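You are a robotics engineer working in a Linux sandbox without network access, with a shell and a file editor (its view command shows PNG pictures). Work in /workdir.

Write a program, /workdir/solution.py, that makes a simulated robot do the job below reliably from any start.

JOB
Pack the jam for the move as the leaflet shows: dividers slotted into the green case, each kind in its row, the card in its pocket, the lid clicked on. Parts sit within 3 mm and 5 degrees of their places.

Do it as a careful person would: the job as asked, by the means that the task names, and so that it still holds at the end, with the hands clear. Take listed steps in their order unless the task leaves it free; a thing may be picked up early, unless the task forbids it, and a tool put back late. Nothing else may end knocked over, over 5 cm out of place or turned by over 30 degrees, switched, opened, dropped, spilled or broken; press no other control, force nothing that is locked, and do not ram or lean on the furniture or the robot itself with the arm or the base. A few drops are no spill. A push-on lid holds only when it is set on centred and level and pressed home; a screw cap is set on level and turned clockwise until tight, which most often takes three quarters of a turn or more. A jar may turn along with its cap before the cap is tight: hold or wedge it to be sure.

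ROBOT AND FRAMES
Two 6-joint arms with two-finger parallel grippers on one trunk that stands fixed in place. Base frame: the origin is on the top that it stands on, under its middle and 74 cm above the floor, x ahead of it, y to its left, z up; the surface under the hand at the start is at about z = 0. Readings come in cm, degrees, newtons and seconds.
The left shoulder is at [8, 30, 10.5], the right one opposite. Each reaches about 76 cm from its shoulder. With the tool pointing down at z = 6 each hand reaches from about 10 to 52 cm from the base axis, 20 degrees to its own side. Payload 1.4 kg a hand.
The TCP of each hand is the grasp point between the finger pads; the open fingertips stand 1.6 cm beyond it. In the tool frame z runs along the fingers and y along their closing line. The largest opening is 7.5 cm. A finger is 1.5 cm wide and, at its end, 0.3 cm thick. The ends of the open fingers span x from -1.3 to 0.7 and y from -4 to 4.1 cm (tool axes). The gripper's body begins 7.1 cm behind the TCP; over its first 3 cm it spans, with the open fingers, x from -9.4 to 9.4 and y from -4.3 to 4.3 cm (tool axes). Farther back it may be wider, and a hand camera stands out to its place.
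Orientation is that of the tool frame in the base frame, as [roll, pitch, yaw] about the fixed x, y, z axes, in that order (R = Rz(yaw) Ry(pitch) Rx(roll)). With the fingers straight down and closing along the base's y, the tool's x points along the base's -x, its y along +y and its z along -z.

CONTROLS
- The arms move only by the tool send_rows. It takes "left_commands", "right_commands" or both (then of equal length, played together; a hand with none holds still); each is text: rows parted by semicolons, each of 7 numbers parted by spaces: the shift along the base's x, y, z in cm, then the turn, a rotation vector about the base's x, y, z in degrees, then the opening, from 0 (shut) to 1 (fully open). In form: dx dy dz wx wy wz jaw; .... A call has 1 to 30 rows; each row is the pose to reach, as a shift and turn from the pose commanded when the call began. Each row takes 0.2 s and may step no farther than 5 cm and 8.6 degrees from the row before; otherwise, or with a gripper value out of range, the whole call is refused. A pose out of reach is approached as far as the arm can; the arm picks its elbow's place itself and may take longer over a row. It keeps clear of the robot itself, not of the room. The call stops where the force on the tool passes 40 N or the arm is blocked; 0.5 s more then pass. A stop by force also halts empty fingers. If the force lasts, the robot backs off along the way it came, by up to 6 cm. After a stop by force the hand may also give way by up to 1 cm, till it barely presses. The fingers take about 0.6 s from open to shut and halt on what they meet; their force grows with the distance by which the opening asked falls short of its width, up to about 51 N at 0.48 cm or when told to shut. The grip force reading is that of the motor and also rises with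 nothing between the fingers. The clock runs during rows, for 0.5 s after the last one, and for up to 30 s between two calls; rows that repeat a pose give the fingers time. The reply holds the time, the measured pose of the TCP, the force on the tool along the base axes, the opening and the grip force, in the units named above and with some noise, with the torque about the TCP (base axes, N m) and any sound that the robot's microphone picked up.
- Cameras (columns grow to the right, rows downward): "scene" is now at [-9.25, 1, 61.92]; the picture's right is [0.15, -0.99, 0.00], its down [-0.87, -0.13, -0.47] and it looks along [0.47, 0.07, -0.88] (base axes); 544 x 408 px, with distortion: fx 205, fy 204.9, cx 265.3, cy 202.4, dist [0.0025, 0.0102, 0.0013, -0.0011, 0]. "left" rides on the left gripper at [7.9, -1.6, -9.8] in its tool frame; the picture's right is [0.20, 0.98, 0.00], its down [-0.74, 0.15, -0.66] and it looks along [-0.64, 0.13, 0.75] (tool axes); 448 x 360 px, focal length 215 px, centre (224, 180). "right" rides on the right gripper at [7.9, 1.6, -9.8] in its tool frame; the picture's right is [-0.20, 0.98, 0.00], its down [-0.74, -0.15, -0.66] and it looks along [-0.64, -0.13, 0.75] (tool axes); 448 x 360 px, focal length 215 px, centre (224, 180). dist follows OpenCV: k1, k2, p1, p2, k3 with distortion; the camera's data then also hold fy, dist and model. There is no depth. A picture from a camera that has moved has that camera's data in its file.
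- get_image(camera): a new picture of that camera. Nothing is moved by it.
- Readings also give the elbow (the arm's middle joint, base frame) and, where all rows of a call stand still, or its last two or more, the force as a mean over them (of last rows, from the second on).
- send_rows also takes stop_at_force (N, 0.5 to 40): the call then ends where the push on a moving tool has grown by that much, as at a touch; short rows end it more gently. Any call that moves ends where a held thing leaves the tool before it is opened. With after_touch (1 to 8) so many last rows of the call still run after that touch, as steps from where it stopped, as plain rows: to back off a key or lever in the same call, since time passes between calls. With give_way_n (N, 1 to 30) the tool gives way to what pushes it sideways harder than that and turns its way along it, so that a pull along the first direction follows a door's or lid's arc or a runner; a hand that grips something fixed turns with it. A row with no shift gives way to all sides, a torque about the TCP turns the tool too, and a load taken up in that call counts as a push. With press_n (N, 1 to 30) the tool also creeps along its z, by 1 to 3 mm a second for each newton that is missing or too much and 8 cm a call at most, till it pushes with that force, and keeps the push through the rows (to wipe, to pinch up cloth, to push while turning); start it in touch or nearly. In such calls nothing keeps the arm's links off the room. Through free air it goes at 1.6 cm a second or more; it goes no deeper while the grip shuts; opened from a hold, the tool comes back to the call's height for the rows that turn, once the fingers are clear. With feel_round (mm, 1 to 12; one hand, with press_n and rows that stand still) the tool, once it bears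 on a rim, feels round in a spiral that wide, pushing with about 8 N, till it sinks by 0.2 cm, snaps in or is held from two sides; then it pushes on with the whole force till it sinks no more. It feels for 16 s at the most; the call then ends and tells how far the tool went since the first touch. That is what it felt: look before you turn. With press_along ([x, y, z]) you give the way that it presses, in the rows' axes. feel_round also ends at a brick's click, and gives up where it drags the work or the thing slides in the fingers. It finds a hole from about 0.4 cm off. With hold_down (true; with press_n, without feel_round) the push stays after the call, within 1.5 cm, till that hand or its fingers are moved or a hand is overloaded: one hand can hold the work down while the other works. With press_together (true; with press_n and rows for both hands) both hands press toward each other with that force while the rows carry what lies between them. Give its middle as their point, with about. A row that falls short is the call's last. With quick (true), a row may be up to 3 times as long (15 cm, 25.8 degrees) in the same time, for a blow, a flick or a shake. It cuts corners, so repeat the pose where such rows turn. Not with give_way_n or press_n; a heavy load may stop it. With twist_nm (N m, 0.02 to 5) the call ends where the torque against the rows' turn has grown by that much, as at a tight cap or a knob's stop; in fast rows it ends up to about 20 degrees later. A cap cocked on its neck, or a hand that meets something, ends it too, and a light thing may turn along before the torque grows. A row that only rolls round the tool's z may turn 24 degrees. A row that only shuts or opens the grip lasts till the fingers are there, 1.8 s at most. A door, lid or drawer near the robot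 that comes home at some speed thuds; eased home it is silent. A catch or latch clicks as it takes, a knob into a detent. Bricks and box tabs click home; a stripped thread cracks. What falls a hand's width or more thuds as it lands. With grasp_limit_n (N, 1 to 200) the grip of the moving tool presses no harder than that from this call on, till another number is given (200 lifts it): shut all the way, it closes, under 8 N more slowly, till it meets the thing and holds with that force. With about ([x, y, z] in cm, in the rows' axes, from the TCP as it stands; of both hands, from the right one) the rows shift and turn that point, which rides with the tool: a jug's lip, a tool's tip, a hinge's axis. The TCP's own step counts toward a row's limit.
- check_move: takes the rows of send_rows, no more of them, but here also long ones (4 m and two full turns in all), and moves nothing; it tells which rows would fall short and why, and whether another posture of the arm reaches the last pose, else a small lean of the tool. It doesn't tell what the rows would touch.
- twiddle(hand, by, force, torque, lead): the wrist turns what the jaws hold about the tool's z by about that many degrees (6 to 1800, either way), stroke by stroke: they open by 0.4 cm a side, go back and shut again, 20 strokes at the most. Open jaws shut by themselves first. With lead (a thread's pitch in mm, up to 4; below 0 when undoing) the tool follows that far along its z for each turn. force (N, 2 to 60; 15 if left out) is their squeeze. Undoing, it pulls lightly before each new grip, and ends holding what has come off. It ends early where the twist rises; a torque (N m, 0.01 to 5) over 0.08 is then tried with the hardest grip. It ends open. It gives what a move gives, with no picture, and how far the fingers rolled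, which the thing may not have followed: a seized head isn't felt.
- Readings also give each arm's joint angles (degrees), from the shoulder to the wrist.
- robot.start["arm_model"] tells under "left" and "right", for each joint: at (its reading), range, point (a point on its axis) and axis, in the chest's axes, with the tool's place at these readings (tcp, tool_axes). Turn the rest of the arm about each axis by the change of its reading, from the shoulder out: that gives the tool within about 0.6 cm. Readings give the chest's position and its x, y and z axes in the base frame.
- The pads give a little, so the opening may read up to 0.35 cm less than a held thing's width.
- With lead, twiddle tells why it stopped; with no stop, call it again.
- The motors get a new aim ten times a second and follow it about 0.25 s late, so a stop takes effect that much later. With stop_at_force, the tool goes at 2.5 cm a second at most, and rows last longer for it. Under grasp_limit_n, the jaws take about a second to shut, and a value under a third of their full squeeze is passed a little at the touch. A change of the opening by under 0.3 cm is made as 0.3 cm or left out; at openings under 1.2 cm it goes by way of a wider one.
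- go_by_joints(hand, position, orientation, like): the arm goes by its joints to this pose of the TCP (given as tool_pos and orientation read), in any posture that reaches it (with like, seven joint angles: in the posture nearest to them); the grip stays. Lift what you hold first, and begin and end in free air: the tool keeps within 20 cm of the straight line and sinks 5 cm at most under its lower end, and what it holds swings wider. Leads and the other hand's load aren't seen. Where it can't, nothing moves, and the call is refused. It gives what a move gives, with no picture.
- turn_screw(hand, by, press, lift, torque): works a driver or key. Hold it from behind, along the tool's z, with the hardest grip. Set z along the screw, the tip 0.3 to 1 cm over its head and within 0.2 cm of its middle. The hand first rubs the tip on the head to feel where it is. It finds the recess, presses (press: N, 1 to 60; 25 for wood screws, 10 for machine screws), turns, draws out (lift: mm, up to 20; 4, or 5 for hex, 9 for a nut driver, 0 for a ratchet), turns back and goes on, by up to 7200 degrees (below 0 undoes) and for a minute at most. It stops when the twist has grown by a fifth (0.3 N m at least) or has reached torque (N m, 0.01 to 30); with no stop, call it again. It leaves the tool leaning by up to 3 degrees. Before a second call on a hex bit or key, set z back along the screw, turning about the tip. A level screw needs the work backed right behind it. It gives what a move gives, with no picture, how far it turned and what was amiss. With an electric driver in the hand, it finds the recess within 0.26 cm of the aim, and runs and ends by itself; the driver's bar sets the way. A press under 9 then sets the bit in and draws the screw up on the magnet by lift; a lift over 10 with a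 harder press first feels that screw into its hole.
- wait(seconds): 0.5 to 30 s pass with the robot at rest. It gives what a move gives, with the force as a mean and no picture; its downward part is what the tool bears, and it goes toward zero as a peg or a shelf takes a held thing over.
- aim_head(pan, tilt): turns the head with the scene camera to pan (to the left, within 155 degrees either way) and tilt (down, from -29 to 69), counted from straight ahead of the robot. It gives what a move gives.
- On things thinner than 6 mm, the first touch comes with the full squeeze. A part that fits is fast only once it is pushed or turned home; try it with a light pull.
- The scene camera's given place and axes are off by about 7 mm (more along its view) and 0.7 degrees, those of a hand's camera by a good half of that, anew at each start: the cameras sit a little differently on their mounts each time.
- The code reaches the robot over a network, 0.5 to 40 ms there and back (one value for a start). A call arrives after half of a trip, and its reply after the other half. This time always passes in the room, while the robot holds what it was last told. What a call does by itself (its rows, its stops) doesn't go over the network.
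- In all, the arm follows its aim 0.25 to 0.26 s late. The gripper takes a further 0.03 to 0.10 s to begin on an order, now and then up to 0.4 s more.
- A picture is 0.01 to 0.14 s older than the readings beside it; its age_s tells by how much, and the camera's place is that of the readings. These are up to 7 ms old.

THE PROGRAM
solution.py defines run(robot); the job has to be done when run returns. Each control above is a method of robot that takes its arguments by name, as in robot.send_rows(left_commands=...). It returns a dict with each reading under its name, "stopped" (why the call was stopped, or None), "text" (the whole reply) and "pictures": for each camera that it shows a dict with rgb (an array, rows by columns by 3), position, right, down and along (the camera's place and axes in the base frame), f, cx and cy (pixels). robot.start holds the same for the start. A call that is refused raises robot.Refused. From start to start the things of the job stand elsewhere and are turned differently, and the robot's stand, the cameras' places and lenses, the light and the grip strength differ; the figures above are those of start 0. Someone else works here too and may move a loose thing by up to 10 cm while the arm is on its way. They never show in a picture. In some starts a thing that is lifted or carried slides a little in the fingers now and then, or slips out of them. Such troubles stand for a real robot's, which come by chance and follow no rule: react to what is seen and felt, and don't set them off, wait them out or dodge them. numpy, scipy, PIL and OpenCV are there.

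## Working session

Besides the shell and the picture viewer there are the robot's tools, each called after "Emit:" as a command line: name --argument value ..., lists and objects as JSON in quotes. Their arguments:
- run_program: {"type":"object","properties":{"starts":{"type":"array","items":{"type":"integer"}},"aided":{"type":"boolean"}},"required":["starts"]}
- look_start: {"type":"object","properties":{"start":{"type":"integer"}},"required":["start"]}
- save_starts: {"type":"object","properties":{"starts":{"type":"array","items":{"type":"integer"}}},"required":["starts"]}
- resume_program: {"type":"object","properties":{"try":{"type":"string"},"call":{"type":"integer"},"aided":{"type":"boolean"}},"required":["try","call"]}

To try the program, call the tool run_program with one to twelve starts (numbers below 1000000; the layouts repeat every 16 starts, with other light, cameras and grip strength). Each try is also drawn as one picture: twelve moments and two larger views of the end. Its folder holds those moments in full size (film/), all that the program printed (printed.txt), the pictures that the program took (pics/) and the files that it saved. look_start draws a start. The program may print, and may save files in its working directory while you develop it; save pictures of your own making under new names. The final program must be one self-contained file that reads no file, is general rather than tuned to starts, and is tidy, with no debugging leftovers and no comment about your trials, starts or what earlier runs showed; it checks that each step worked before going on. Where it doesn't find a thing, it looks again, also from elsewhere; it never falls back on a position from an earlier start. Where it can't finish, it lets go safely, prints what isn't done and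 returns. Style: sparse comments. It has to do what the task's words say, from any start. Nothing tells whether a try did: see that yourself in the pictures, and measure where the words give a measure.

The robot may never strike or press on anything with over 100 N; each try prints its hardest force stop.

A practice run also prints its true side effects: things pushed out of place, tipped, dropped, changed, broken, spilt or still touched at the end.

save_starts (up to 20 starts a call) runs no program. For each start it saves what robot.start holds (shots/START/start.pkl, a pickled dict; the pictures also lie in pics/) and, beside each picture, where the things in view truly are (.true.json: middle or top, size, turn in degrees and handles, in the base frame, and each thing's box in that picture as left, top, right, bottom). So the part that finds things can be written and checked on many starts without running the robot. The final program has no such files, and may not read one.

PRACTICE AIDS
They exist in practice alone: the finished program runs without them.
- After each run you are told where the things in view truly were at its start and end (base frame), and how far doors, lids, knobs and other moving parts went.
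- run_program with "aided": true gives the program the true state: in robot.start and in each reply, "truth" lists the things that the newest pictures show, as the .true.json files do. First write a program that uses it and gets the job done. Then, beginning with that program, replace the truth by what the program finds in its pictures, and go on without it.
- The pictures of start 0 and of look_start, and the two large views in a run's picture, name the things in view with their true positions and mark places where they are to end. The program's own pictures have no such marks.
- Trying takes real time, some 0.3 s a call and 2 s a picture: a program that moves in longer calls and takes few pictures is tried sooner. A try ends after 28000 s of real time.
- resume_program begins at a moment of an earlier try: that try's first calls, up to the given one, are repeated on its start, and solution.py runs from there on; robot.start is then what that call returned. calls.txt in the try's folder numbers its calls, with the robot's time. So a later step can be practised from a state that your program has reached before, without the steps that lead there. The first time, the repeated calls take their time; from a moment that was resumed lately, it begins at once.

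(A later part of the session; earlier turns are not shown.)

```bash
cd /workdir && cat src/things.py src/arm.py
```

```text
# ---------------------------------------------------------------- the things of the job

FLOOR, RIM, CELL, POCKET = 0.4, 5.2, 5.9, -10.27
JAR_TOP, LID_TOP, HANDLE_TOP, LID_SEAT = 6.8, 3.24, 5.6, 4.35
RACK_FLOOR, RACK_TOP = 0.8, 2.2


def frame(inner, outer, z0, z1):
    return [(-outer, outer, inner, outer, z0, z1), (-outer, outer, -outer, -inner, z0, z1),
            (inner, outer, -outer, outer, z0, z1), (-outer, -inner, -outer, outer, z0, z1)]


def plate(length, height, key):
    return Boxes([(-length / 2, length / 2, -0.15, 0.15, 0, height)], key, 0.35, close=hue,
                 crease=lambda p: (p[:, 2] == height) & (np.abs(p[:, 1]) > 0.1))


KINDS = {'cherry jar': red, 'peach jar': yellow, 'fig jar': purple}
SHAPES = {'case': [Boxes(frame(8.7, 8.95, 0, RIM) + frame(8.95, 9.6, 4.05, 4.33) + frame(8.95, 9.19, 4.33, 4.85)
                         + [(-8.95, 8.95, -8.95, 8.95, 0, FLOOR), (-3.6, 3.6, -10.72, -8.95, 0, 2.9)], green,
                         usable=lambda p: p[:, 2] > 0.5,
                         crease=lambda p: (np.abs(p[:, :2]).max(1) < 8.71) & (p[:, 2] > 5))],
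          'rack': [Boxes([(-5, 5, -7.5, 7.5, 0, RACK_TOP)], None)],
          'white divider': [plate(17.2, 4.4, pale)], 'blue divider': [plate(17.2, 4.4, blue)],
          'card': [plate(6.4, 6.8, red)],
          'lid': [Boxes([(-3.52, 3.52, -0.8, 0.8, LID_TOP, HANDLE_TOP)], green, 0.3, close=hue, rounding=0.42),
                  Boxes([(-9.57, 9.57, -9.57, 9.57, 0, LID_TOP)], pale, usable=lambda p: p[:, 2] == LID_TOP,
                        clear=True)],
          **{name: [Round([(2.45, 0, 5.6), (2.25, 5.6, JAR_TOP)], key)] for name, key in KINDS.items()}}

# The room a thing takes: blocks of half length, half width, height and rounding of the plan.
BULK = {'case': [(9.6, 9.6, 4.85, 0), (8.95, 8.95, RIM, 0), (3.6, 10.7, 3, 0)],
        'rack': [(5, 7.5, RACK_TOP, 0)],
        'white divider': [(8.6, 0.15, 4.4, 0)], 'blue divider': [(8.6, 0.15, 4.4, 0)],
        'card': [(3.2, 0.15, 6.8, 0)],
        'lid': [(9.6, 9.6, LID_TOP, 0), (3.5, 0.8, HANDLE_TOP, 0)],
        **dict.fromkeys(KINDS, [(0, 0, 5.7, 2.45), (0, 0, JAR_TOP, 2.25)])}


def skin(block):
    """Points round the foot and the top of a block."""
    a, b, height, radius = block
    if radius:
        plan = spin(2, np.arange(0, 360, 30))[:, :, 0] * radius
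    else:
        xs, ys = (np.linspace(-h, h, int(h / 1.2) + 2) for h in (a, b))
        plan = np.array([(x, y, 0) for x in xs for y in ys if x in xs[[0, -1]] or y in ys[[0, -1]]])
    return np.vstack([plan, plan + UP * height])


def distance(points, T, block):
    a, b, height, radius = block
    p = (points - T[:3, 3]) @ T[:3, :3]
    x, y, z = np.abs(p[..., 0]) - a, np.abs(p[..., 1]) - b, np.abs(p[..., 2] - height / 2) - height / 2
    plan = np.hypot(np.maximum(x, 0), np.maximum(y, 0)) + np.minimum(np.maximum(x, y), 0) - radius
    return np.hypot(np.maximum(plan, 0), np.maximum(z, 0)) + np.minimum(np.maximum(plan, z), 0)


class Belief:
    """One Gaussian over the arms' errors and the places of the things on the table."""

    def __init__(self):
        self.x, self.P = np.zeros(0), np.zeros((0, 0))

    def add(self, mean, sigma):
        slot = len(self.x) + np.arange(len(mean))
        self.x, self.P = np.r_[self.x, mean], np.pad(self.P, (0, len(mean)))
        self.loosen(slot, sigma)
        return slot

    def loosen(self, slot, sigma):
        self.P[slot, slot] += np.square(sigma)

    def fade(self, slot, keep, sigma):
        self.x[slot] *= keep
        self.P[slot] *= keep
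        self.P[:, slot] *= keep
        self.loosen(slot, np.multiply(sigma, np.sqrt(1 - keep ** 2)))

    def update(self, G, prior, fit):
        gain = self.P @ G.T @ np.linalg.inv(prior)
        self.x = self.x + gain @ fit.x
        self.P = self.P - gain @ (prior - fit.cov) @ gain.T
        self.P = (self.P + self.P.T) / 2


class Thing:
    """Stands on the table, or rides at `local` on a carrier: the rack, the case or a hand."""

    def __init__(self, belief, name):
        self.belief, self.name, self.shapes, self.bulk = belief, name, SHAPES[name], BULK[name]
        self.skin = skin(self.bulk[0])
        self.slot = belief.add(np.zeros(3), np.ones(3))
        self.carrier, self.local, self.known = None, None, False

    @property
    def T(self):
        return self.carrier.T @ self.local if self.carrier else flat(*self.belief.x[self.slot])

    @property
    def xy(self):
        return self.T[:2, 3]

    def stand(self, T, sigma):
        self.belief.fade(self.slot, 0.0, sigma)
        self.belief.x[self.slot] = T[0, 3], T[1, 3], heading(T)
        self.carrier, self.known = None, True

    def ride(self, carrier, local):
        self.carrier, self.local, self.known = carrier, local, True


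# ---------------------------------------------------------------- arms

PAD = np.array([-0.05, 0, 0.85])


class Trouble(Exception):
    pass


def fingers(points, width):
    """Points of the +y finger, given from its pad, on both fingers."""
    points = np.add(points, [0, width / 2, 0])
    return np.vstack([points, points * [1, -1, 1]])


class Arm:
    """Moves one arm. Joint angles q are as read; poses are the best guess of the true ones."""
    STIFFNESS = np.array([80, 80, 80, 10, 10, 10])
    FRICTION = np.array([0.25, 0.25, 0.3, 0.3, 0.35, 0.45])
    PLAY = np.array([0.14, 0, 0, 0, 0.06, 0.03])
    RIPPLE = np.array([0.07, 0.08, 0.1, 0.15, 0.12, 0.15])
    MOUNT = pose(Rotation.from_matrix([[-0.2028, -0.7385, -0.643], [0.9792, -0.153, -0.1332],
                                       [0, -0.6567, 0.7541]]).as_matrix(), [7.86, 1.62, -9.72])
    FINGER = np.array([(0.57, 0.28, 1.52), (0.6, 0.75, -1.23), (0.62, 2.53, -5.5), (0.62, 2.53, -7),
                       (0.32, 0.01, 1.55), (-0.98, -0.03, 0.97), (-5.67, 0.28, -4.22)])
    FINGER_SKIN = np.array([(0.45, 0.28, 1.5), (0.45, 0, 1.5), (-1, 0.35, 0.95), (0.6, 0.5, 0.2), (0.6, 0.75, -1.2),
                            (0.6, 1.3, -2.6), (0.6, 1.9, -4), (0.6, 2.5, -5.5), (-2, 0.5, -0.2), (-3.2, 0.8, -1.5),
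                            (-4.4, 1.3, -2.9), (-5.7, 1.8, -4.2), (-2.5, 2, -4.5)])
    BODY = np.array([(x, y, -8.2, 2.2) for x in (-1.5, -7) for y in (-4, 0, 4)]
                    + [(-4.4, 0, -11.5, 4.5), (-4.4, 0, -16, 4), (3, 0, -11.5, 1.5)])

    def __init__(self, world, name):
        self.world, self.name, self.belief = world, name, world.belief
        self.chain = Chain(world.robot.start['arm_model'][name])
        self.slot = self.belief.add(np.r_[np.zeros(12), 0.3, 0.15, 0.9, np.zeros(6)],
                                    np.r_[[4] * 6, [0.5] * 9, self.RIPPLE])
        self.mount = self.MOUNT
        if name == 'left':
            self.mount = np.diag([1, -1, 1, 1]) @ self.MOUNT @ np.diag([-1, 1, 1, 1])
        self.read(world.robot.start)
        self.aim, self.command, self.q_seen = self.chain.fk(self.q), self.q, self.q
        self.jaw, self.held, self.calibrated = 1.0, None, False
        self.slack, self.bias, self.lift = np.zeros(6), np.zeros(6), 0.0

    def read(self, reply):
        R = Rotation.from_euler('xyz', reply[self.name + '_orientation'], degrees=True).as_matrix()
        self.q = self.chain.ik(pose(R, reply[self.name + '_tool_pos']))
        self.width, self.force = reply[self.name + '_width'], np.array(reply[self.name + '_force'])

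    # The true joint angles differ from the readings by offsets, slopes, sag and a local ripple.

    def error(self, q, x=None):
        x = self.belief.x[self.slot] if x is None else x
        T, joints = self.chain.links(q)
        reach = norm((joints - self.chain.base)[..., :2])
        mass = 0.82 * reach[..., 3] + 0.18 * norm((T[..., :3, 3] - self.chain.base)[..., :2])
        lever = np.stack([mass + 0.6 * reach[..., 1], mass - reach[..., 1], mass - reach[..., 2]], -1)
        sag = (x[..., 12:15] * lever / [40, 25, 8]) @ np.eye(6)[1:4]
        return x[..., :6] + x[..., 6:12] * (q - [0, 10, 90, 70, 0, 0]) / 60 + sag + x[..., 15:]

    def true_q(self, x=None):
        return self.q + self.error(self.q, x) - self.PLAY * self.slack

    @property
    def T(self):
        return self.chain.fk(self.true_q())

    def forward(self, q):
        return self.chain.links(q + self.error(q))

    def solve(self, T):
        q = self.chain.ik(T)
        return q - self.error(q - self.belief.x[self.slot[:6]])

    def solve_leaning(self, T, pivot, margin=1.5, most=45):
        """Joint angles for poses T, leant outward about `pivot` (tool frame) as far as reach needs."""
        point = T[..., :3, :3] @ pivot + T[..., :3, 3]
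        away = point - self.chain.base
        bearing = spin(2, np.degrees(np.arctan2(away[..., 1], away[..., 0])))[..., None, :, :]
        leans = most * np.linspace(0, 1, 16) ** 2
        R = bearing @ spin(1, -leans) @ np.swapaxes(bearing, -1, -2) @ T[..., None, :3, :3]
        q = self.solve(pose(R, point[..., None, :] - R @ pivot))
        ok = self.chain.margin(q) > margin
        first = ok.argmax(-1)
        return (np.take_along_axis(q, first[..., None, None], -2)[..., 0, :],
                np.where(ok.any(-1), leans[first], np.inf))

    def spheres(self, q, width):
        """Centres and radii for the hand, then the same for the upper arm and the forearm."""
        T, joints = self.forward(q)
        tips = fingers(self.FINGER_SKIN, width)
        hand = np.vstack([np.c_[tips, np.zeros(len(tips))], self.BODY, np.r_[self.mount[:3, 3] + [0.4, 0, -0.8], 1.9]])
        steps = np.linspace(0, 1, 5)[:, None]
        links = np.concatenate([joints[..., i:i + 1, :] * (1 - steps) + joints[..., i + 1:i + 2, :] * steps
                                for i in (0, 1)], -2)
        return apply(T, hand[:, :3]), hand[:, 3], links, 4.5

    def clearance(self, q, width=None, ignore=(), load=None, floor=0.0):
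        """Least distance of the arm and its load (points in the tool frame) from everything else."""
        hand, radii, links, thickness = self.spheres(q, self.width if width is None else width)
        if load is not None:
            hand = np.concatenate([hand, apply(self.forward(q)[0], load)], -2)
            radii = np.r_[radii, np.zeros(len(load))]
        own = norm(hand[..., None, :] - links[..., None, :4, :]).min(-1) - thickness - 1
        room = np.minimum(np.minimum(self.world.room(hand, ignore, self), own), hand[..., 2] - floor) - radii
        far = self.world.room(links[..., 3:, :], self.world.things, self) - thickness
        return np.minimum(room.min(-1), far.min(-1))

    def load(self):
        return apply(self.held.local, self.held.skin) if self.held else None

    # Motion

    def give(self, q):
        """How far the soft joints yield to each newton that the pads bear, in degrees."""
        height = (self.chain.fk(q[..., None, :] + np.eye(7, 6) * 1e-3) @ np.r_[PAD, 1])[..., 2]
        return np.degrees(np.degrees(height[..., :6] - height[..., 6:]) * 10 / self.STIFFNESS)

    def send(self, path, lift=None):
        """Commands rows of joint angles and upward forces; returns why the robot stopped, if it did."""
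        lift = np.full(len(path), self.lift) if lift is None else lift
        aims = np.clip(path + self.give(path) * lift[:, None], self.chain.lo + 0.3, self.chain.hi - 0.3)
        for chunk in np.array_split(np.arange(len(path)), -(-len(path) // 20)):
            part, poses, before = path[chunk], moved(self.chain.fk(aims[chunk]), self.bias), self.q
            rows = np.c_[gap(self.aim, poses), np.full(len(part), self.jaw)]
            text = '; '.join(' '.join('%.3f' % value for value in row) for row in rows)
            reply = self.world.robot.send_rows(**{self.name + '_commands': text})
            self.world.note(reply)
            for step in np.diff(np.vstack([before, part[:-3], self.q]), axis=0):
                self.slack = np.clip(self.slack + step / np.maximum(self.PLAY, 0.05), -1, 1)
            stop = reply['stopped'] or next((key for key in reply if 'out of reach' in key), None)
            if stop:
                self.aim, self.command, self.bias = self.chain.fk(self.q), self.q, np.zeros(6)
                return stop
            self.aim, self.command = poses[-1], part[-1]
        return None

    def follow(self, waypoints, speed):
        """Eases through joint waypoints, leading each joint by its friction."""
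        knots = np.vstack([self.command, waypoints])
        fine = np.linspace(0, len(knots) - 1, 30 * len(knots))
        dense = np.stack([np.interp(fine, np.arange(len(knots)), column) for column in knots.T], 1)
        poses = self.chain.fk(dense)
        steps = gap(poses[:-1], poses[1:])
        length = np.r_[0, np.cumsum(np.maximum(norm(steps[:, :3]), norm(steps[:, 3:]) / 1.8) / speed + 1e-9)]
        rows = np.arange(int(length[-1]) + 3)
        pace = np.cumsum(np.minimum(np.minimum(rows + 1, len(rows) - rows), 2.5))
        path = np.stack([np.interp(pace / pace[-1] * length[-1], length, column) for column in dense.T], 1)
        trend = path - np.vstack([self.q, self.q, self.q, path])[:len(path)]
        return self.send(path + (self.FRICTION + self.PLAY) * np.tanh(trend / 0.1))

    def line(self, T, pivot=np.zeros(3), speed=2.0):
        """Takes `pivot` (tool frame) straight to its place at pose T, leaning only where it must."""
        start = self.T @ pose(p=pivot)
        step = gap(start, T @ pose(p=pivot))
        parts = np.linspace(0, 1, int(norm(step[:3]) + norm(step[3:]) / 5) + 2)[1:]
        poses = np.array([moved(start, step * part) for part in parts]) @ pose(p=-pivot)
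        path, lean = self.solve_leaning(poses, pivot)
        if np.isinf(lean).any():
            raise Trouble('the %s arm is at the end of its reach' % self.name)
        return self.follow(path, speed)

    def settle(self, T, pivot=np.zeros(3), within=0.08, tries=4):
        """Shakes the joints free of their friction until the readings put the tool at T."""
        goal = self.solve_leaning(T, pivot)[0]
        want = self.chain.fk(goal)
        if norm(gap(self.chain.fk(self.q), want) / [1, 1, 1, 3, 3, 3]) > 0.6:
            self.line(T, pivot)
        shake = np.outer(np.linspace(0.6, 0, 6) * [1, -1, 1, -1, 1, -1], [1, 1, -1, 1, 1, 1])
        for attempt in range(tries + 1):
            now = self.chain.fk(self.q - self.PLAY * self.slack)
            off = norm(gap(now @ pose(p=pivot), want @ pose(p=pivot)) * [1, 1, 0.6, 0.1, 0.1, 0.13])
            if off < within or attempt == tries:
                return off
            self.bias = self.bias + np.clip(0.7 * gap(now, want), -0.3, 0.3) * (attempt > 0)
            self.send(goal + shake)

    def travel(self, goal):
        """Goes to joint angles by the shortest of some lifted routes that keeps clear."""
        def lifted(q, height, pull):
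            T = self.forward(q)[0]
            inward = (self.chain.base - T[:3, 3]) * [1, 1, 0]
            T = pose(p=UP * height + inward * (pull - 28 * pull / norm(inward))) @ T
            via, lean = self.solve_leaning(T, np.zeros(3), 3)
            return via if np.isfinite(lean) else q

        best, load, ignore = (-np.inf, None), self.load(), [self.held]
        ends = self.clearance(np.array([self.q, goal]), None, ignore, load, JAR_TOP)
        for height, pull in [(0, 0), (2, 0), (4, 0), (3, 0.5), (7, 0), (7, 0.5), (7, 1), (12, 0), (12, 1), (17, 1)]:
            knots = np.array([self.q, lifted(self.q, height, pull), lifted(goal, height, pull), goal])
            path = np.vstack([np.linspace(a, b, n) for a, b, n in zip(knots, knots[1:], (6, 40, 6))])
            tips = self.forward(path)[0][:, :3, 3]
            wanted = np.minimum(2.0, np.minimum(ends[0] - 0.2 + 0.2 * norm(tips - tips[0]),
                                                ends[1] - 0.2 + 0.2 * norm(tips - tips[-1])))
            spare = (self.clearance(path, None, ignore, load, JAR_TOP) - wanted).min()
            if spare > best[0]:
                best = spare, knots
            if spare >= 0:
                break
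        if best[0] < -1.2:
            raise Trouble('the %s arm has no free way' % self.name)
        self.bias = np.zeros(6)
        stop = self.follow(best[1][1:], 3.0 if self.held else 4.0)
        if stop:
            raise Trouble('the %s arm was stopped: %s' % (self.name, stop))

    def open_to(self, width):
        self.jaw = min(width / 7.5, 1.0)
        rows = '; '.join(['0 0 0 0 0 0 %.3f' % self.jaw] * 2)
        self.world.note(self.world.robot.send_rows(**{self.name + '_commands': rows}))

    def parking(self, bearing=100):
        goal = self.solve(flat(*self.chain.base[:2], bearing * self.chain.side) @ pose(DOWN, (24, 0, 14)))
        return np.clip(goal, self.chain.lo + 3, self.chain.hi - 3)

    def park(self, bearing=100):
        if np.abs(self.parking(bearing) - self.q).max() > 8:
            self.travel(self.parking(bearing))

    # The hand camera

    def calibrate_camera(self):
        """Finds how the camera sits on its mount from the fingers' edges at three openings."""
        start, prior, x = self.mount, np.diag([0.35, 0.35, 0.5, 0.35, 0.35, 0.35]) ** 2, np.zeros(6)
        near = -self.chain.side
        for width in (7.5, 4.2, 1.6):
            self.open_to(width)
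            pic = self.world.picture(self.name)
            edges = [(a, b, n, side) for a, b, n in ((0, 1, 12), (1, 2, 24)) for side in (1, -1)]
            edges += [(6, 5, 24, -near), (5, 4, 3, -near)] * (width > 3.5) + [(6, 5, 24, near)] * (width > 7)
            points, ways = [], []
            for a, b, n, side in edges:
                a, b = (self.FINGER[[a, b]] + [0, self.width / 2, 0]) * [1, side, 1]
                points.append(a + np.linspace(0.12, 0.88, n)[:, None] * (b - a))
                ways.append(np.tile((b - a) / norm(b - a) * side, (n, 1)))
            points, ways = np.vstack(points), np.vstack(ways)

            def place(y):
                return inv(start @ twist(x + y))

            fit = Fit(pic, lambda y, _: [(dark, points, picture_normals(pic, place(y), points, ways)[1])],
                      place, prior, (25, 20, 14, 10, 5, 3, 2) if not x.any() else (6, 3, 2))
            if fit.share > 0.5:
                x, prior = x + fit.x, fit.cov + np.eye(6) * 1e-5
        self.mount = start @ twist(x)
        return x.any()

    def look(self):
        """A picture from the hand, with the gripper masked."""
        pic = self.world.picture(self.name)
        self.belief.fade(self.slot[15:], 0.9 * np.exp(-norm(self.q - self.q_seen) / 30), self.RIPPLE)
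        self.q_seen, pic.T, pic.arm = self.q, self.T @ self.mount, self
        pic.hidden[283:] = 1
        F = self.FINGER
        for part in ([F[0], F[1], F[4], F[5], F[0] * [1, 0, 1], F[1] * [1, 0, 1], F[5] + [0, 0.35, 0], (-3, 0, -1.3)],
                     [F[1], F[2], F[3], F[6], F[1] * [1, 0, 1], F[3] * [1, 0, 1], (-3, 0, -1.3), (-5.7, 1.5, -5)]):
            for finger in np.split(fingers(part, self.width), 2):
                pic.hide(apply(inv(self.mount), finger), 2)
        return pic
```

```bash
cd /workdir && cat src/world.py src/survey.py
```

```text
# ---------------------------------------------------------------- finding things

class World:
    def __init__(self, robot):
        self.robot, self.belief, self.heard = robot, Belief(), ''
        self.arms = [Arm(self, name) for name in ('left', 'right')]
        self.case, self.rack, self.lid = (Thing(self.belief, name) for name in ('case', 'rack', 'lid'))
        self.plates = [Thing(self.belief, name) for name in ['white divider'] * 2 + ['blue divider'] * 2 + ['card']]
        for i, plate in enumerate(self.plates):
            plate.ride(self.rack, shift(0, 6 - 3 * i, RACK_FLOOR))
        self.jars = [Thing(self.belief, name) for name in KINDS for _ in range(3)]
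        self.things = [self.case, self.rack, self.lid] + self.plates + self.jars
        self.leaflet, self.head, self.pocket = (46.0, 0.0, 70.0), np.eye(4), np.zeros(4)

    def note(self, reply):
        self.heard += str(reply.get('heard') or '')
        for arm in self.arms:
            arm.read(reply)

    def picture(self, camera):
        return Picture(self.robot.get_image(camera=camera)['pictures'][camera])

    def present(self):
        return [t for t in self.things if t.known and (t.carrier is not self.rack or self.rack.known)]

    def room(self, points, ignore=(), arm=None):
        """Distance of points from the table, the fixtures, the things and the other arm."""
        x, y, half = self.leaflet
        blocks = [(np.eye(4), (0, 0, 10, 5.5)), (shift(-1), (0, 0, 70, 4)),
                  (shift(x, y) @ pose(spin(1, 25)) @ shift(15), (15, half, 36, 0))]
        blocks += [(pose(p=a.chain.base), (0, 0, 10, 5)) for a in self.arms]
        blocks += [(t.T, block) for t in self.present() if t not in ignore for block in t.bulk]
        room = points[..., 2]
        for T, block in blocks:
            room = np.minimum(room, distance(points, T, block))
        for other in self.arms:
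            if arm and other is not arm:
                hand, radii, links, thickness = other.spheres(other.q, other.width)
                centres = np.vstack([hand[radii > 1.5], links])
                sizes = np.r_[radii[radii > 1.5], [thickness] * len(links)]
                room = np.minimum(room, (norm(points[..., None, :] - centres) - sizes - 1).min(-1))
        return room

    def outlines(self, pic, thing, T, close=False):
        """Edges of a thing at pose T in the camera, less those that other things cover or blur."""
        own = [t for t in self.things if t is thing or t.carrier is thing]
        others = [t for t in self.present() if t not in own and norm(t.xy - thing.xy) < 30]
        near = [(t, shape, T @ inv(thing.T) @ t.T if t in own else inv(pic.T) @ t.T)
                for t in own + others for shape in t.shapes]
        groups = []
        for _, shape, Ts in [n for n in near if n[0] in (own[1:] if thing is self.rack else [thing])]:
            for key, points, n in shape.outline(pic, Ts, close):
                P = apply(Ts, points)
                uv, free = pic.project(P), np.ones(len(P), bool)
                rays = pic.rays(np.vstack([uv - 2.5 * n, uv + 2.5 * n]))
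                for _, other, To in near:
                    if other is not shape or To is not Ts:
                        depth = other.depth(To, rays).reshape(2, -1).min(0)
                        free &= other.clear | (depth > (1e9 if other.key is key else P[:, 2] - 0.05))
                groups.append((key, apply(inv(T), P[free]), n[free]))
        return groups

    def measure(self, pic, thing, reaches=(8, 4, 2, 2), start=None):
        """Fits a thing on the table in a hand's picture; returns the fit and a way to accept it."""
        arm, belief = pic.arm, self.belief
        x = belief.x[arm.slot]
        camera = arm.T @ arm.mount
        G = np.zeros((9, len(belief.x)))
        G[:6, arm.slot] = gap(camera, arm.chain.fk(arm.true_q(x + np.eye(len(x)) * 1e-3)) @ arm.mount).T * 1e3
        G[6:, thing.slot] = np.eye(3)
        prior = G @ belief.P @ G.T + np.diag([0.03] * 3 + [0.2, 0.2, 0.08] + [0.01] * 3) ** 2
        at = belief.x[thing.slot]

        def place(y):
            return inv(moved(camera, y[:6])) @ flat(*(at + y[6:]))

        def accept():
            belief.update(G, prior, fit)
            pic.T = arm.T @ arm.mount

        first = None if start is None else np.r_[np.zeros(6), start[:2, 3] - at[:2], wrap(heading(start) - at[2])]
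        fit = Fit(pic, lambda y, close: self.outlines(pic, thing, place(y), close), place, prior, reaches, first)
        return fit, accept

    def refit(self, pic, thing, pivot, sigma, reaches=(8, 4, 2, 2)):
        """Fits a thing on its carrier, free to shift and to turn about `pivot` in its own axes."""
        start = inv(pic.T) @ thing.T

        def change(y):
            return pose(p=pivot) @ twist(y) @ pose(p=-pivot)

        fit = Fit(pic, lambda y, close: self.outlines(pic, thing, start @ change(y), close),
                  lambda y: start @ change(y), np.diag(np.square(sigma)), reaches)
        return fit, thing.local @ change(fit.x)

    def search(self, pic, thing, around, span, step, turns):
        """The place near `around` where the thing's colour best stops at its outline, and a score."""
        offsets = np.arange(-span, span + 1e-6, step)
        grid = np.stack(np.meshgrid(offsets, offsets, [0]), -1).reshape(-1, 1, 3)
        margin = int(np.ceil(0.6 * step * pic.f[0] / norm(around[:3, 3] + 4 * UP - pic.T[:3, 3])))
        disc = cv2.getStructuringElement(cv2.MORPH_ELLIPSE, (2 * margin + 1,) * 2)
        best, images = (-1.0, around), {}
        for turn in turns:
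            T = around @ flat(0, 0, turn)
            total, count = np.zeros(len(grid)), np.zeros(len(grid))
            for key, points, n in self.outlines(pic, thing, inv(pic.T) @ T):
                if key is bright or not len(points):
                    continue
                if key not in images:
                    image = cv2.GaussianBlur(key(pic.rgb).astype(np.float32), (0, 0), 0.3 * margin)
                    images[key] = cv2.dilate(image, disc), image
                P = apply(T, points)
                edge = pic.pixels(P + grid)
                outside = pic.pixels(pic.on_plane(pic.pixels(P) + (margin + 1.5) * n, P[:, 2]) + grid)
                seen = pic.shows(edge) & pic.shows(outside)
                total += ((pic.sample(edge, images[key][0]) - pic.sample(outside, images[key][1])) * seen).sum(1)
                count += seen.sum(1)
            score = total / np.maximum(count, max(0.8 * count[len(grid) // 2], 12))
            if score.max() > best[0]:
                best = score.max(), pose(p=grid[score.argmax(), 0]) @ T
        return best

    # The scene camera

    def scene_pictures(self):
        pictures = []
        for pan in (50, -50, 0):
            self.note(self.robot.aim_head(pan=pan, tilt=58))
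            pictures.append(self.picture('scene'))
            pictures[-1].T = pictures[-1].T @ self.head
            self.mask_arms(pictures[-1])
        return pictures

    def mask_arms(self, pic):
        cube = np.array([(x, y, z) for x in (-1, 1) for y in (-1, 1) for z in (-1, 1)]) * 0.75
        pieces = [([UP * 2], 6), ([UP * 2, UP * 40], 3)]
        for arm in self.arms:
            hand, radii, links, thickness = arm.spheres(arm.q, arm.width)
            pieces += [([arm.chain.base + UP * 3, links[0]], thickness), (links[:5], thickness),
                       (links[5:], thickness), ([links[-1], hand[radii.argmax()]], thickness), (hand, 2)]
        for centres, radius in pieces:
            points = apply(inv(pic.T), (np.array(centres)[:, None] + cube * radius).reshape(-1, 3))
            if points[:, 2].min() > 3:
                pic.hide(points, 1)

    def table_grid(self, step):
        x, y = np.meshgrid(np.arange(-6, 70, step), np.arange(-78, 78, step), indexing='ij')
        return np.stack([x, y, 0 * x], -1)

    def plan_view(self, pictures, key, grid):
        """A colour at the grid's points: the mean of the pictures that show them, else nan."""
        total = count = 0
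        for pic in pictures:
            uv = pic.pixels(grid)
            seen = pic.shows(uv)
            total, count = total + key(pic.sample(uv)) * seen, count + seen
        return np.where(count > 0, total / np.maximum(count, 1), np.nan)

    def find_leaflet(self, pictures):
        """Its foot is a straight step from the table's wood to pale card."""
        grid = self.table_grid(0.5)
        wood = np.nan_to_num(self.plan_view(pictures, lambda c: ramp(chroma(c)[1], -0.13, -0.22), grid), nan=0.5)
        across = cv2.blur(wood, (80, 1))
        step = cv2.blur(np.roll(across, 3, 0) - np.roll(across, -3, 0), (1, 3))
        i, j = np.unravel_index(np.where(grid[..., 0] > 35, step, -1).argmax(), step.shape)
        self.leaflet = grid[i, j, 0] - 0.5, grid[i, j, 1], 24.0

    def behind_leaflet(self, pic, points):
        x, y, half = self.leaflet
        foot = pic.on_plane(pic.pixels(points), 0.0)
        return (points[..., 0] > x - 2) & (np.abs(points[..., 1] - y) < half - 3 + 0.15 * (foot[..., 0] - x))

    def seeds(self, pictures, key, height, size, count, avoid=()):
        grid = self.table_grid(0.5) + UP * height
        amount = np.nan_to_num(self.plan_view(pictures, key, grid)) * ~self.behind_leaflet(pictures[-1], grid)
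        for thing, radius in avoid:
            amount *= ~(thing.known & (norm(grid[..., :2] - thing.xy) < radius))
        amount = cv2.GaussianBlur(amount, (0, 0), size)
        for _ in range(count):
            point = grid.reshape(-1, 3)[amount.argmax()]
            amount *= norm(grid - point) > 8
            yield point[:2]

    def find_in_scene(self, pictures, thing, seeds, span, turns, enough):
        best = (enough, None)
        for seed in seeds:
            thing.stand(flat(*seed), (1, 1, 4))
            views = [p.pixels(apply(thing.T, thing.skin)) for p in pictures]
            pic = pictures[np.argmax([p.shows(uv, 30).sum() - norm(uv - p.centre).mean() / 300
                                      for p, uv in zip(pictures, views)])]
            T = self.search(pic, thing, thing.T, span, 0.6, turns)[1]
            score, T = self.search(pic, thing, T, 0.9, 0.3, np.arange(-6, 7, 2))

            def place(y):
                return inv(pic.T) @ T @ flat(*y)

            fit = Fit(pic, lambda y, _: self.outlines(pic, thing, place(y)), place, np.diag([0.3, 0.3, 16]), (3, 2))
            best = max(best, (score, T @ flat(*fit.x)), key=lambda b: b[0])
        thing.known = best[1] is not None
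        if thing.known:
            thing.stand(best[1], (0.6, 0.6, 2))
        return best[0]

    def pocket_evidence(self, pic):
        """For each side of the case, how much green shows where a pocket would stand out."""
        pocket = np.array([(x, y, z) for x in np.linspace(-3, 3, 7) for y, z in ((-10.6, 2.8), (-10.5, 1.5), (-10.2, 2.9))])
        T, evidence = inv(pic.T) @ self.case.T, np.zeros(4)
        for side in range(4):
            uv = pic.project(apply(T @ flat(0, 0, 90 * side), pocket))
            bare = np.isinf(self.case.shapes[0].depth(T @ flat(0, 0, 90 * side + 180), pic.rays(uv)))
            evidence[side] = ((green(pic.sample(uv[:, None])[:, 0]) - 0.55) * (bare & pic.shows(uv))).sum()
        return evidence

    def turn_to_pocket(self, evidence):
        self.pocket = self.pocket + evidence
        self.belief.x[self.case.slot[2]] += 90 * self.pocket.argmax()
        self.pocket = np.roll(self.pocket, -self.pocket.argmax())

    def calibrate_head(self, pictures):
        """How the scene camera sits on the head, from the case as the hands have measured it."""
        x, prior = np.zeros(6), np.diag([0.7, 0.7, 1.2, 0.7, 0.7, 0.7]) ** 2
        for pic in pictures:
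            def place(y):
                return inv(pic.T @ twist(x + y)) @ self.case.T

            fit = Fit(pic, lambda y, _: self.outlines(pic, self.case, place(y)), place, prior, (10, 6, 3, 2))
            if fit.share > 0.5:
                x, prior = x + fit.x, fit.cov + np.diag([0.1] * 3 + [0.15] * 3) ** 2
        return twist(x)

    def cap_scores(self, pic, key, grid):
        """How much each point looks like the middle of a cap that ends on its far side."""
        image = key(pic.rgb).astype(np.float32)
        away = (grid - pic.T[:3, 3]) * [1, 1, 0]
        away /= norm(away)[..., None] + 1e-6
        side = np.cross(UP, away)

        def ring(radius, angles):
            uv = [pic.pixels(grid + radius * (np.cos(a) * away + np.sin(a) * side)) for a in np.radians(angles)]
            seen = np.array([pic.shows(u) for u in uv])
            total = (np.array([pic.sample(u, image) for u in uv]) * seen).sum(0)
            return total / np.maximum(seen.sum(0), 1), seen.mean(0)

        inside, seen = ring(1.65, range(0, 360, 30))
        outside, seen_outside = ring(2.85, range(-100, 101, 25))
        return (0.8 * inside + 0.2 * ring(0, [0])[0] - outside) * (seen > 0.7) * (seen_outside > 0.6)

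    def find_jars(self, pictures):
        grid = self.table_grid(0.4) + UP * JAR_TOP
        allowed = ~self.behind_leaflet(pictures[-1], grid)
        for thing in [self.case] + self.plates:
            if thing in self.present():
                allowed &= distance(grid - UP * 4.5, thing.T, thing.bulk[0]) > 1.5
        for name, key in KINDS.items():
            score = np.max([self.cap_scores(pic, key, grid) for pic in pictures], 0) * allowed
            for jar in [j for j in self.jars if j.name == name and not j.carrier]:
                point = grid.reshape(-1, 3)[score.argmax()]
                jar.stand(flat(*point[:2]), (0.8, 0.8, 1))
                jar.known, jar.score = score.max() > 0.65, score.max()
                score *= norm(grid - point) > 4.4

    def find_case(self, pictures):
        case, before, known = self.case, self.case.T, self.case.known
        self.find_in_scene(pictures, case, self.seeds(pictures, green, 3, 9, 1), 4.2, range(0, 360 if known else 90, 5), 0.3)
        if case.known and known:
            self.belief.x[case.slot[2]] = heading(before) + wrap(heading(case.T) - heading(before), 90)
            if norm(gap(case.T, before) / [1, 1, 1, 3, 3, 3]) < 1.2:
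                case.stand(before, (0.2, 0.2, 0.5))
        elif case.known:
            self.pocket = np.zeros(4)
            self.turn_to_pocket(sum(self.pocket_evidence(pic) for pic in pictures))

    def survey(self, pictures):
        """Finds the rack, the lid and the jars that stand on the table."""
        case, rack, lid = self.case, self.rack, self.lid
        s2 = s3 = 0
        if self.plates[3].carrier is rack:
            seeds = self.seeds(pictures, blue, 4, 6, 2, [(case, 10)])
            s2 = self.find_in_scene(pictures, rack, seeds, 4.2, range(0, 360, 8), 0.3)
        elif self.plates[4].carrier is rack:
            before = heading(rack.T)
            s2 = self.find_in_scene(pictures, rack, [rack.xy], 12, before + np.arange(-48, 49, 8), 0.3)
        if not lid.carrier:
            seeds = self.seeds(pictures, green, 4.5, 3, 2, [(case, 17)])
            s3 = self.find_in_scene(pictures, lid, seeds, 1.8, range(0, 180, 8), 0.45)
        self.find_jars(pictures)
        return s2, s3
```

```bash
cd /workdir && cat src/job.py
```

```text
# ---------------------------------------------------------------- handling

class Grips:
    """The ways to hold one kind of thing from above; the fingers close along its y."""

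    def __init__(self, height, width, opening, weight, offset=0.0, best_lean=0.0, step=180):
        self.point, self.width, self.opening = np.array([-offset, 0, height]), width, opening
        self.release, self.weight = max(width + 0.7, 1.4), weight
        self.leans = np.arange(-15, 36, 5)
        self.tool = pose(spin(1, -self.leans) @ DOWN, self.point) @ pose(p=-PAD)
        self.cost = ((self.leans - best_lean) / 20) ** 2
        self.turns = flat(0, 0, np.arange(0, 360, step))


GRIPS = {**dict.fromkeys(('white divider', 'blue divider'), Grips(3.3, 0.3, 2.0, 0.2, 1.3, -5)),
         **dict.fromkeys(KINDS, Grips(6.3, 4.5, 6.2, 1.0, 0, 5, 15)),
         'card': Grips(6.0, 0.3, 2.0, 0.1, -2.0, -8), 'lid': Grips(4.5, 1.6, 4.0, 1.2)}


class Site:
    """A place for a thing: it goes in from the height `clear` and meets its seat's mouth at `entry`."""

    def __init__(self, carrier, local, entry, clear):
        self.carrier, self.local, self.entry, self.clear, self.thing = carrier, local, entry, clear, None

    @property
    def T(self):
        return self.carrier.T @ self.local if self.carrier else self.local


class Lost(Trouble):
    pass


class Packer(World):
    VIEWS = [(0, 14, 0, 0), (-3, 13, 5, 60), (-2, 12, 0, 100), (-6, 16, 25, 0),
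             (4, 13, -15, 0), (-3, 13, 5, -60), (-2, 12, 0, -100)]

    # Getting to know the arms

    def view(self, arm, thing, back, height, lean, turn):
        """Joint angles from which the hand's camera sees a thing, as near to the wish as they can be."""
        away = thing.xy - arm.chain.base[:2]
        bearing = np.degrees(np.arctan2(away[1], away[0]))
        for pull in range(0, 30, 3):
            T = flat(*thing.xy, bearing) @ flat(-pull, 0, turn * max(1 - pull / 25, 0.2))
            q, more = arm.solve_leaning(T @ pose(spin(1, -lean) @ DOWN, (-back, 0, height)), np.zeros(3), 5)
            if more < 25 and arm.clearance(q) > 3.5:
                return q
        raise Trouble('the %s hand cannot get a view of the %s' % (arm.name, thing.name))

    def calibrate(self, arm):
        """Learns the arm's errors from views of the case."""
        seen = 0
        for wish in self.VIEWS:
            arm.travel(self.view(arm, self.case, *wish))
            pic = arm.look()
            if arm.calibrated:
                fit, accept = self.measure(pic, self.case, (12, 6, 3, 2, 2))
            else:
                start = self.search(pic, self.case, self.case.T, 6, 0.5, range(-12, 13, 3))[1]
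                fit, accept = self.measure(pic, self.case, (20, 12, 6, 3, 2, 2), start)
            if fit.share > 0.5 and fit.count > 35:
                accept()
                self.turn_to_pocket(self.pocket_evidence(pic))
                arm.calibrated, seen = True, seen + 1
        arm.park()
        return seen

    # Planning

    def rate(self, arm, thing, T, upright, clear, width):
        """Cost of each turn and grip for a thing at T that must rise upright, then to `clear`."""
        grips = GRIPS[thing.name]
        tool = T[..., None, None, :, :] @ grips.turns[:, None] @ grips.tool
        q = arm.solve(tool)
        margin = np.minimum(arm.chain.margin(q), arm.chain.margin(arm.solve(shift(z=upright) @ tool)))
        cost, ok = np.full(margin.shape, np.inf), margin > 2
        if ok.any():
            lean = arm.solve_leaning(shift(z=clear) @ tool[ok], PAD, 3)[1]
            room = self.working_room(arm, thing, q[ok], width)
            cost[ok] = (4 / margin[ok] + (lean / 15) ** 2 + np.where(room > 0, 0.3 / (room + 0.1), np.inf)
                        + (q[ok][:, 5] / 90) ** 2 * 0.5 + (q[ok][:, 4] / 30) ** 2)
        return cost

    def working_room(self, arm, thing, q, width):
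        others = [a for a in self.arms if a is not arm]
        poses = [a.q for a in others]
        for a in others:
            a.q = a.parking()
        room = arm.clearance(q, width, [thing, self.case])
        for a, before in zip(others, poses):
            a.q = before
        return room

    def rate_pick(self, arm, thing, T=None):
        upright = 1.8 if thing.carrier is self.rack else 0.6
        return self.rate(arm, thing, thing.T if T is None else T, upright, 6, GRIPS[thing.name].opening)

    def rate_put(self, arm, thing, site):
        z = site.T[..., 2, 3].max()
        return self.rate(arm, thing, site.T, site.entry + 0.6 - z, site.clear + 1 - z, GRIPS[thing.name].release)

    def plan(self, things, sites):
        """The cheapest (cost, arm, thing, site, turn, grip) that takes a thing straight to a site."""
        plans = []
        for arm in self.arms:
            puts = [self.rate_put(arm, things[0], site).min(0) for site in sites]
            for thing in things:
                picks = self.rate_pick(arm, thing) + GRIPS[thing.name].cost
                for site, put in zip(sites, puts):
                    cost = picks + put
                    plans.append((cost.min(), arm, thing, site) + np.unravel_index(cost.argmin(), cost.shape))
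        return min(plans, key=lambda plan: plan[0])

    def relay(self, things, sites):
        """A free spot on the table from which a thing can be taken on to a site, with its plan."""
        grips, plans = GRIPS[things[0].name], []
        x, y = np.meshgrid(np.arange(12, 42, 3), np.arange(-36, 37, 3))
        yaws = [0] if things[0].name in KINDS else range(0, 180, 30)
        spots = np.concatenate([flat(x.ravel(), y.ravel(), yaw) for yaw in yaws])
        for thing in things:
            room = self.room(apply(spots, thing.skin) * [1, 1, 0] + UP * 2.1, [thing]).min(-1)
            free = spots[(room > 2) & (self.room(spots[:, :3, 3] + UP * 2.1, [thing]) > 2)]
            if not len(free):
                continue
            there = [self.rate_pick(arm, thing, free).min(1) + grips.cost for arm in self.arms]
            onward = np.min([(cost + self.rate_put(arm, thing, site).min(0)).min(1)
                             for arm, cost in zip(self.arms, there) for site in sites], 0)
            for arm, put in zip(self.arms, there):
                cost = self.rate_pick(arm, thing) + (put + onward[:, None])[:, None]
                spot, turn, grip = np.unravel_index(cost.argmin(), cost.shape)
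                plans.append((cost.min(), arm, thing, Site(None, free[spot], 0, JAR_TOP), turn, grip))
        return min(plans, key=lambda plan: plan[0], default=(np.inf,))

    # Looking

    def sight(self, pic, thing, span=0.0):
        """Corrects the place of a thing on the table, and the arm's errors, from a hand's picture."""
        start = None
        if span:
            turns = [0] if thing.name in KINDS else range(-6, 7, 3)
            start = self.search(pic, thing, thing.T, span, 0.3, turns)[1]
        fit, accept = self.measure(pic, thing, start=start)
        good = fit.share > 0.45 and fit.count > 15
        if good:
            accept()
        return good

    def follow_up(self, arm, thing, span=0.0):
        """Looks at a thing that may have been shifted a little; returns the picture."""
        pic = arm.look()
        self.belief.loosen(thing.slot, (0.03, 0.03, 0.1))
        if not self.sight(pic, thing, span):
            self.belief.loosen(thing.slot, (1, 1, 3))
            if not self.sight(pic, thing, 2.4):
                raise Lost('the %s is not where it was' % thing.name)
        return pic

    def check_load(self, arm, pic):
        thing = arm.held
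        fit, local = self.refit(pic, thing, GRIPS[thing.name].point, (0.15, 0.03, 0.1, 0.15, 0.4, 0.15))
        if fit.share < 0.3:
            raise Trouble('the %s is not seen in the hand' % thing.name)
        return local

    # Taking and setting down

    def make_way(self, arm):
        for other in self.arms:
            if other is not arm:
                other.park()

    def hover(self, arm, T, pivot):
        q, lean = arm.solve_leaning(T, pivot, 3)
        if np.isinf(lean):
            raise Trouble('the %s arm cannot reach' % arm.name)
        arm.travel(q)

    def rise(self, arm, height, pivot=PAD):
        """Straight up until `pivot` is at a height."""
        T = arm.T
        arm.line(shift(z=max(height - apply(T, pivot)[2], 0)) @ T, pivot)

    def approach(self, arm, thing, turn, grip):
        grips, base = GRIPS[thing.name], thing.carrier or thing
        self.make_way(arm)
        arm.open_to(grips.opening)
        tool = thing.T @ grips.turns[turn] @ grips.tool[grip]
        self.hover(arm, shift(z=max(4.0, 10.3 - tool[2, 3])) @ tool, PAD)
        pic = self.follow_up(arm, base, 1.5)
        for jar in self.jars:
            if jar is not thing and jar.known and not jar.carrier and norm(jar.xy - thing.xy) < 13:
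                self.sight(pic, jar, 1.2)

    def take(self, arm, thing, turn, grip):
        grips, base = GRIPS[thing.name], thing.carrier or thing

        def tool(z=0.0):
            return shift(z=z) @ thing.T @ grips.turns[turn] @ grips.tool[grip]

        arm.line(tool(2.3), PAD)
        self.follow_up(arm, base)
        arm.settle(tool(2.3), PAD, 0.25, 2)
        arm.line(tool(), PAD, 1.0)
        self.follow_up(arm, base)
        if arm.settle(tool(), PAD, 0.15, 2) > 0.6:
            raise Trouble('the fingers do not get down to the %s' % thing.name)
        local = inv(arm.T) @ thing.T @ grips.turns[turn]
        arm.open_to(0)
        if abs(arm.width - grips.width) > 0.6:
            arm.open_to(grips.opening)
            raise Trouble('the fingers missed the %s' % thing.name)
        # The pads centre the thing and square it up.
        pitch = np.degrees(np.arctan2(-local[0, 2], -local[2, 2]))
        thing.ride(arm, pose(spin(1, pitch) @ DOWN, apply(local, grips.point) * [1, 0, 1]) @ pose(p=-grips.point))
        arm.held, arm.lift = thing, grips.weight
        self.rise(arm, 3.0, thing.local[:3, 3])
        thing.local = self.check_load(arm, arm.look())
        self.rise(arm, 8.0, thing.local[:3, 3])

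    def put(self, arm, site):
        thing, seat = arm.held, site.T[2, 3]
        grips = GRIPS[thing.name]
        cost = self.rate_put(arm, thing, site)[:, self.grip_of(thing)]
        if np.isinf(cost.min()):
            raise Trouble('the %s cannot be set down as it is held' % thing.name)
        turn, aside = grips.turns[cost.argmin()], 0.0

        def tool(z):
            return shift(z=z - seat) @ site.T @ turn @ shift(aside) @ inv(thing.local)

        def look():
            self.check_load(arm, self.follow_up(arm, site.carrier) if site.carrier else arm.look())

        def foot():
            return thing.local[:3, 3]

        self.make_way(arm)
        self.hover(arm, tool(max(site.clear + 1, 8)), foot())
        look()
        if site.carrier:
            arm.settle(tool(site.clear + 0.8), foot(), 0.4, 2)
            for aside in (0, 0, 0.15, -0.15, 0.3, -0.3):
                arm.line(tool(site.entry + 0.6), foot(), 1.0)
                for _ in range(2):
                    look()
                    arm.settle(tool(site.entry + 0.6), foot(), 0.06 if thing in self.plates else 0.1)
                z = max(site.entry - 1.2, seat + 0.2)
                arm.line(tool(z), foot(), 0.5)
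                if thing.T[2, 3] < (z + site.entry) / 2:
                    break
            else:
                raise Trouble('the %s does not go in' % thing.name)
            aside = 0.0
        if thing is self.lid and site.carrier:
            self.press_lid(arm)
        else:
            arm.line(tool(seat + 0.4), foot(), 1.0)
            look()
            arm.settle(tool(seat + 0.3), foot(), 0.08 if thing in self.jars else 0.3, 2)
            arm.lift = 0.0
            arm.line(tool(seat - 0.2), foot(), 0.5)
        self.let_go(arm, site)

    def grip_of(self, thing):
        lean = np.degrees(np.arctan2(-thing.local[0, 2], -thing.local[2, 2]))
        return np.abs(GRIPS[thing.name].leans - lean).argmin()

    def let_go(self, arm, site):
        thing, grips = arm.held, GRIPS[arm.held.name]
        arm.open_to(grips.release)
        arm.held, arm.lift = None, 0.0
        if site.carrier:
            thing.ride(site.carrier, site.local)
        else:
            thing.stand(site.T, (0.3, 0.3, 1))
        self.rise(arm, max(10.0, apply(thing.T, grips.point)[2] + 3))
        site.thing = thing

    def press_lid(self, arm):
        """Presses harder and harder until the lid snaps on, then tries it with a light pull."""
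        self.heard, force = '', 0.0
        arm.lift, arm.bias = 0.0, np.zeros(6)
        rest = np.tile(arm.solve(shift(z=LID_SEAT + 0.1 - self.lid.T[2, 3]) @ arm.T), (5, 1))
        while force < 36 and 'snap' not in self.heard:
            if arm.send(rest, -np.linspace(force, force + 4, 5)):
                force = 0.0
                break
            force += 4
        arm.send(rest, np.linspace(-force, 0, 5))
        height = self.lid.T[2, 3]
        arm.send(rest, np.linspace(2, 5, 5))
        held = self.lid.T[2, 3] - height < 0.45
        arm.send(rest)
        if not held:
            raise Trouble('the lid does not click on')

    # The job

    def bring(self, things, sites):
        """Takes one of the things one step toward one of the sites."""
        for arm in self.arms:
            if arm.held:
                grip = self.grip_of(arm.held)
                return self.put(arm, min(sites, key=lambda s: self.rate_put(arm, arm.held, s)[:, grip].min()))
        plan = self.plan(things, sites)
        if plan[0] > 9 and not things[0].carrier:
            self.look_around()
            plan = min(self.plan(things, sites), self.relay(things, sites), key=lambda p: p[0])
        if np.isinf(plan[0]):
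            raise Trouble('no arm can bring the %s' % things[0].name)
        _, arm, thing, site, turn, grip = plan
        self.approach(arm, thing, turn, grip)
        self.take(arm, thing, turn, grip)
        self.put(arm, site)

    def steps(self):
        case, plates = self.case, self.plates
        places = [flat(0, CELL / 2), flat(0, -CELL / 2), flat(CELL / 2, 0, 90), flat(-CELL / 2, 0, 90)]
        for plate, place in zip(plates, places):
            yield [plate], [Site(case, place @ shift(z=FLOOR), RIM, RIM)]
        yield plates[4:], [Site(case, flat(0, POCKET, 0, FLOOR), 3.1, RIM)]
        for name, row in zip(KINDS, (CELL, 0, -CELL)):
            yield ([jar for jar in self.jars if jar.name == name],
                   [Site(case, flat(x, row, 0, FLOOR), RIM, FLOOR + JAR_TOP) for x in (-CELL, 0, CELL)])
        yield [self.lid], [Site(case, flat(0, 0, 0, LID_SEAT), RIM + 0.3, FLOOR + JAR_TOP)]

    def prepare(self):
        for arm in self.arms:
            arm.calibrate_camera()
        before = self.scene_pictures()
        self.find_leaflet(before)
        self.find_case(before)
        for arm in self.arms:
            arm.park()
        for arm in self.arms:
            self.calibrate(arm)
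        pictures = self.scene_pictures()
        self.head = self.calibrate_head(pictures)
        for pic in before + pictures:
            pic.T = pic.T @ self.head
        self.find_leaflet(pictures)
        self.survey(before + pictures)

    def look_around(self):
        """Finds everything anew; what the parked arms hide is sought with the arms elsewhere."""
        pictures = []
        for bearing in (100, 45):
            for arm in self.arms:
                self.rise(arm, 9.0, arm.held.local[:3, 3] if arm.held else PAD)
                arm.park(bearing)
            pictures += self.scene_pictures()
            self.find_case(pictures)
            self.survey(pictures)
            if all(thing.known for thing in self.things if thing is not self.rack):
                break

    def pack(self):
        for things, sites in self.steps():
            troubles = 0
            for site in sites:
                site.thing = next((t for t in things if t.carrier is self.case and norm(t.xy - site.T[:2, 3]) < 1), None)
            while not all(site.thing for site in sites):
                try:
                    loose = [thing for thing in things if thing.known and thing.carrier is not self.case]
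                    if not loose:
                        raise Trouble('the %s is not found' % things[0].name)
                    self.bring(loose, [site for site in sites if not site.thing])
                except Trouble as trouble:
                    print('TROUBLE', trouble)
                    troubles += 1
                    if troubles > 2:
                        raise
                    self.look_around()
        for arm in self.arms:
            arm.park()


def run(robot):
    Packer(robot).pack()
```

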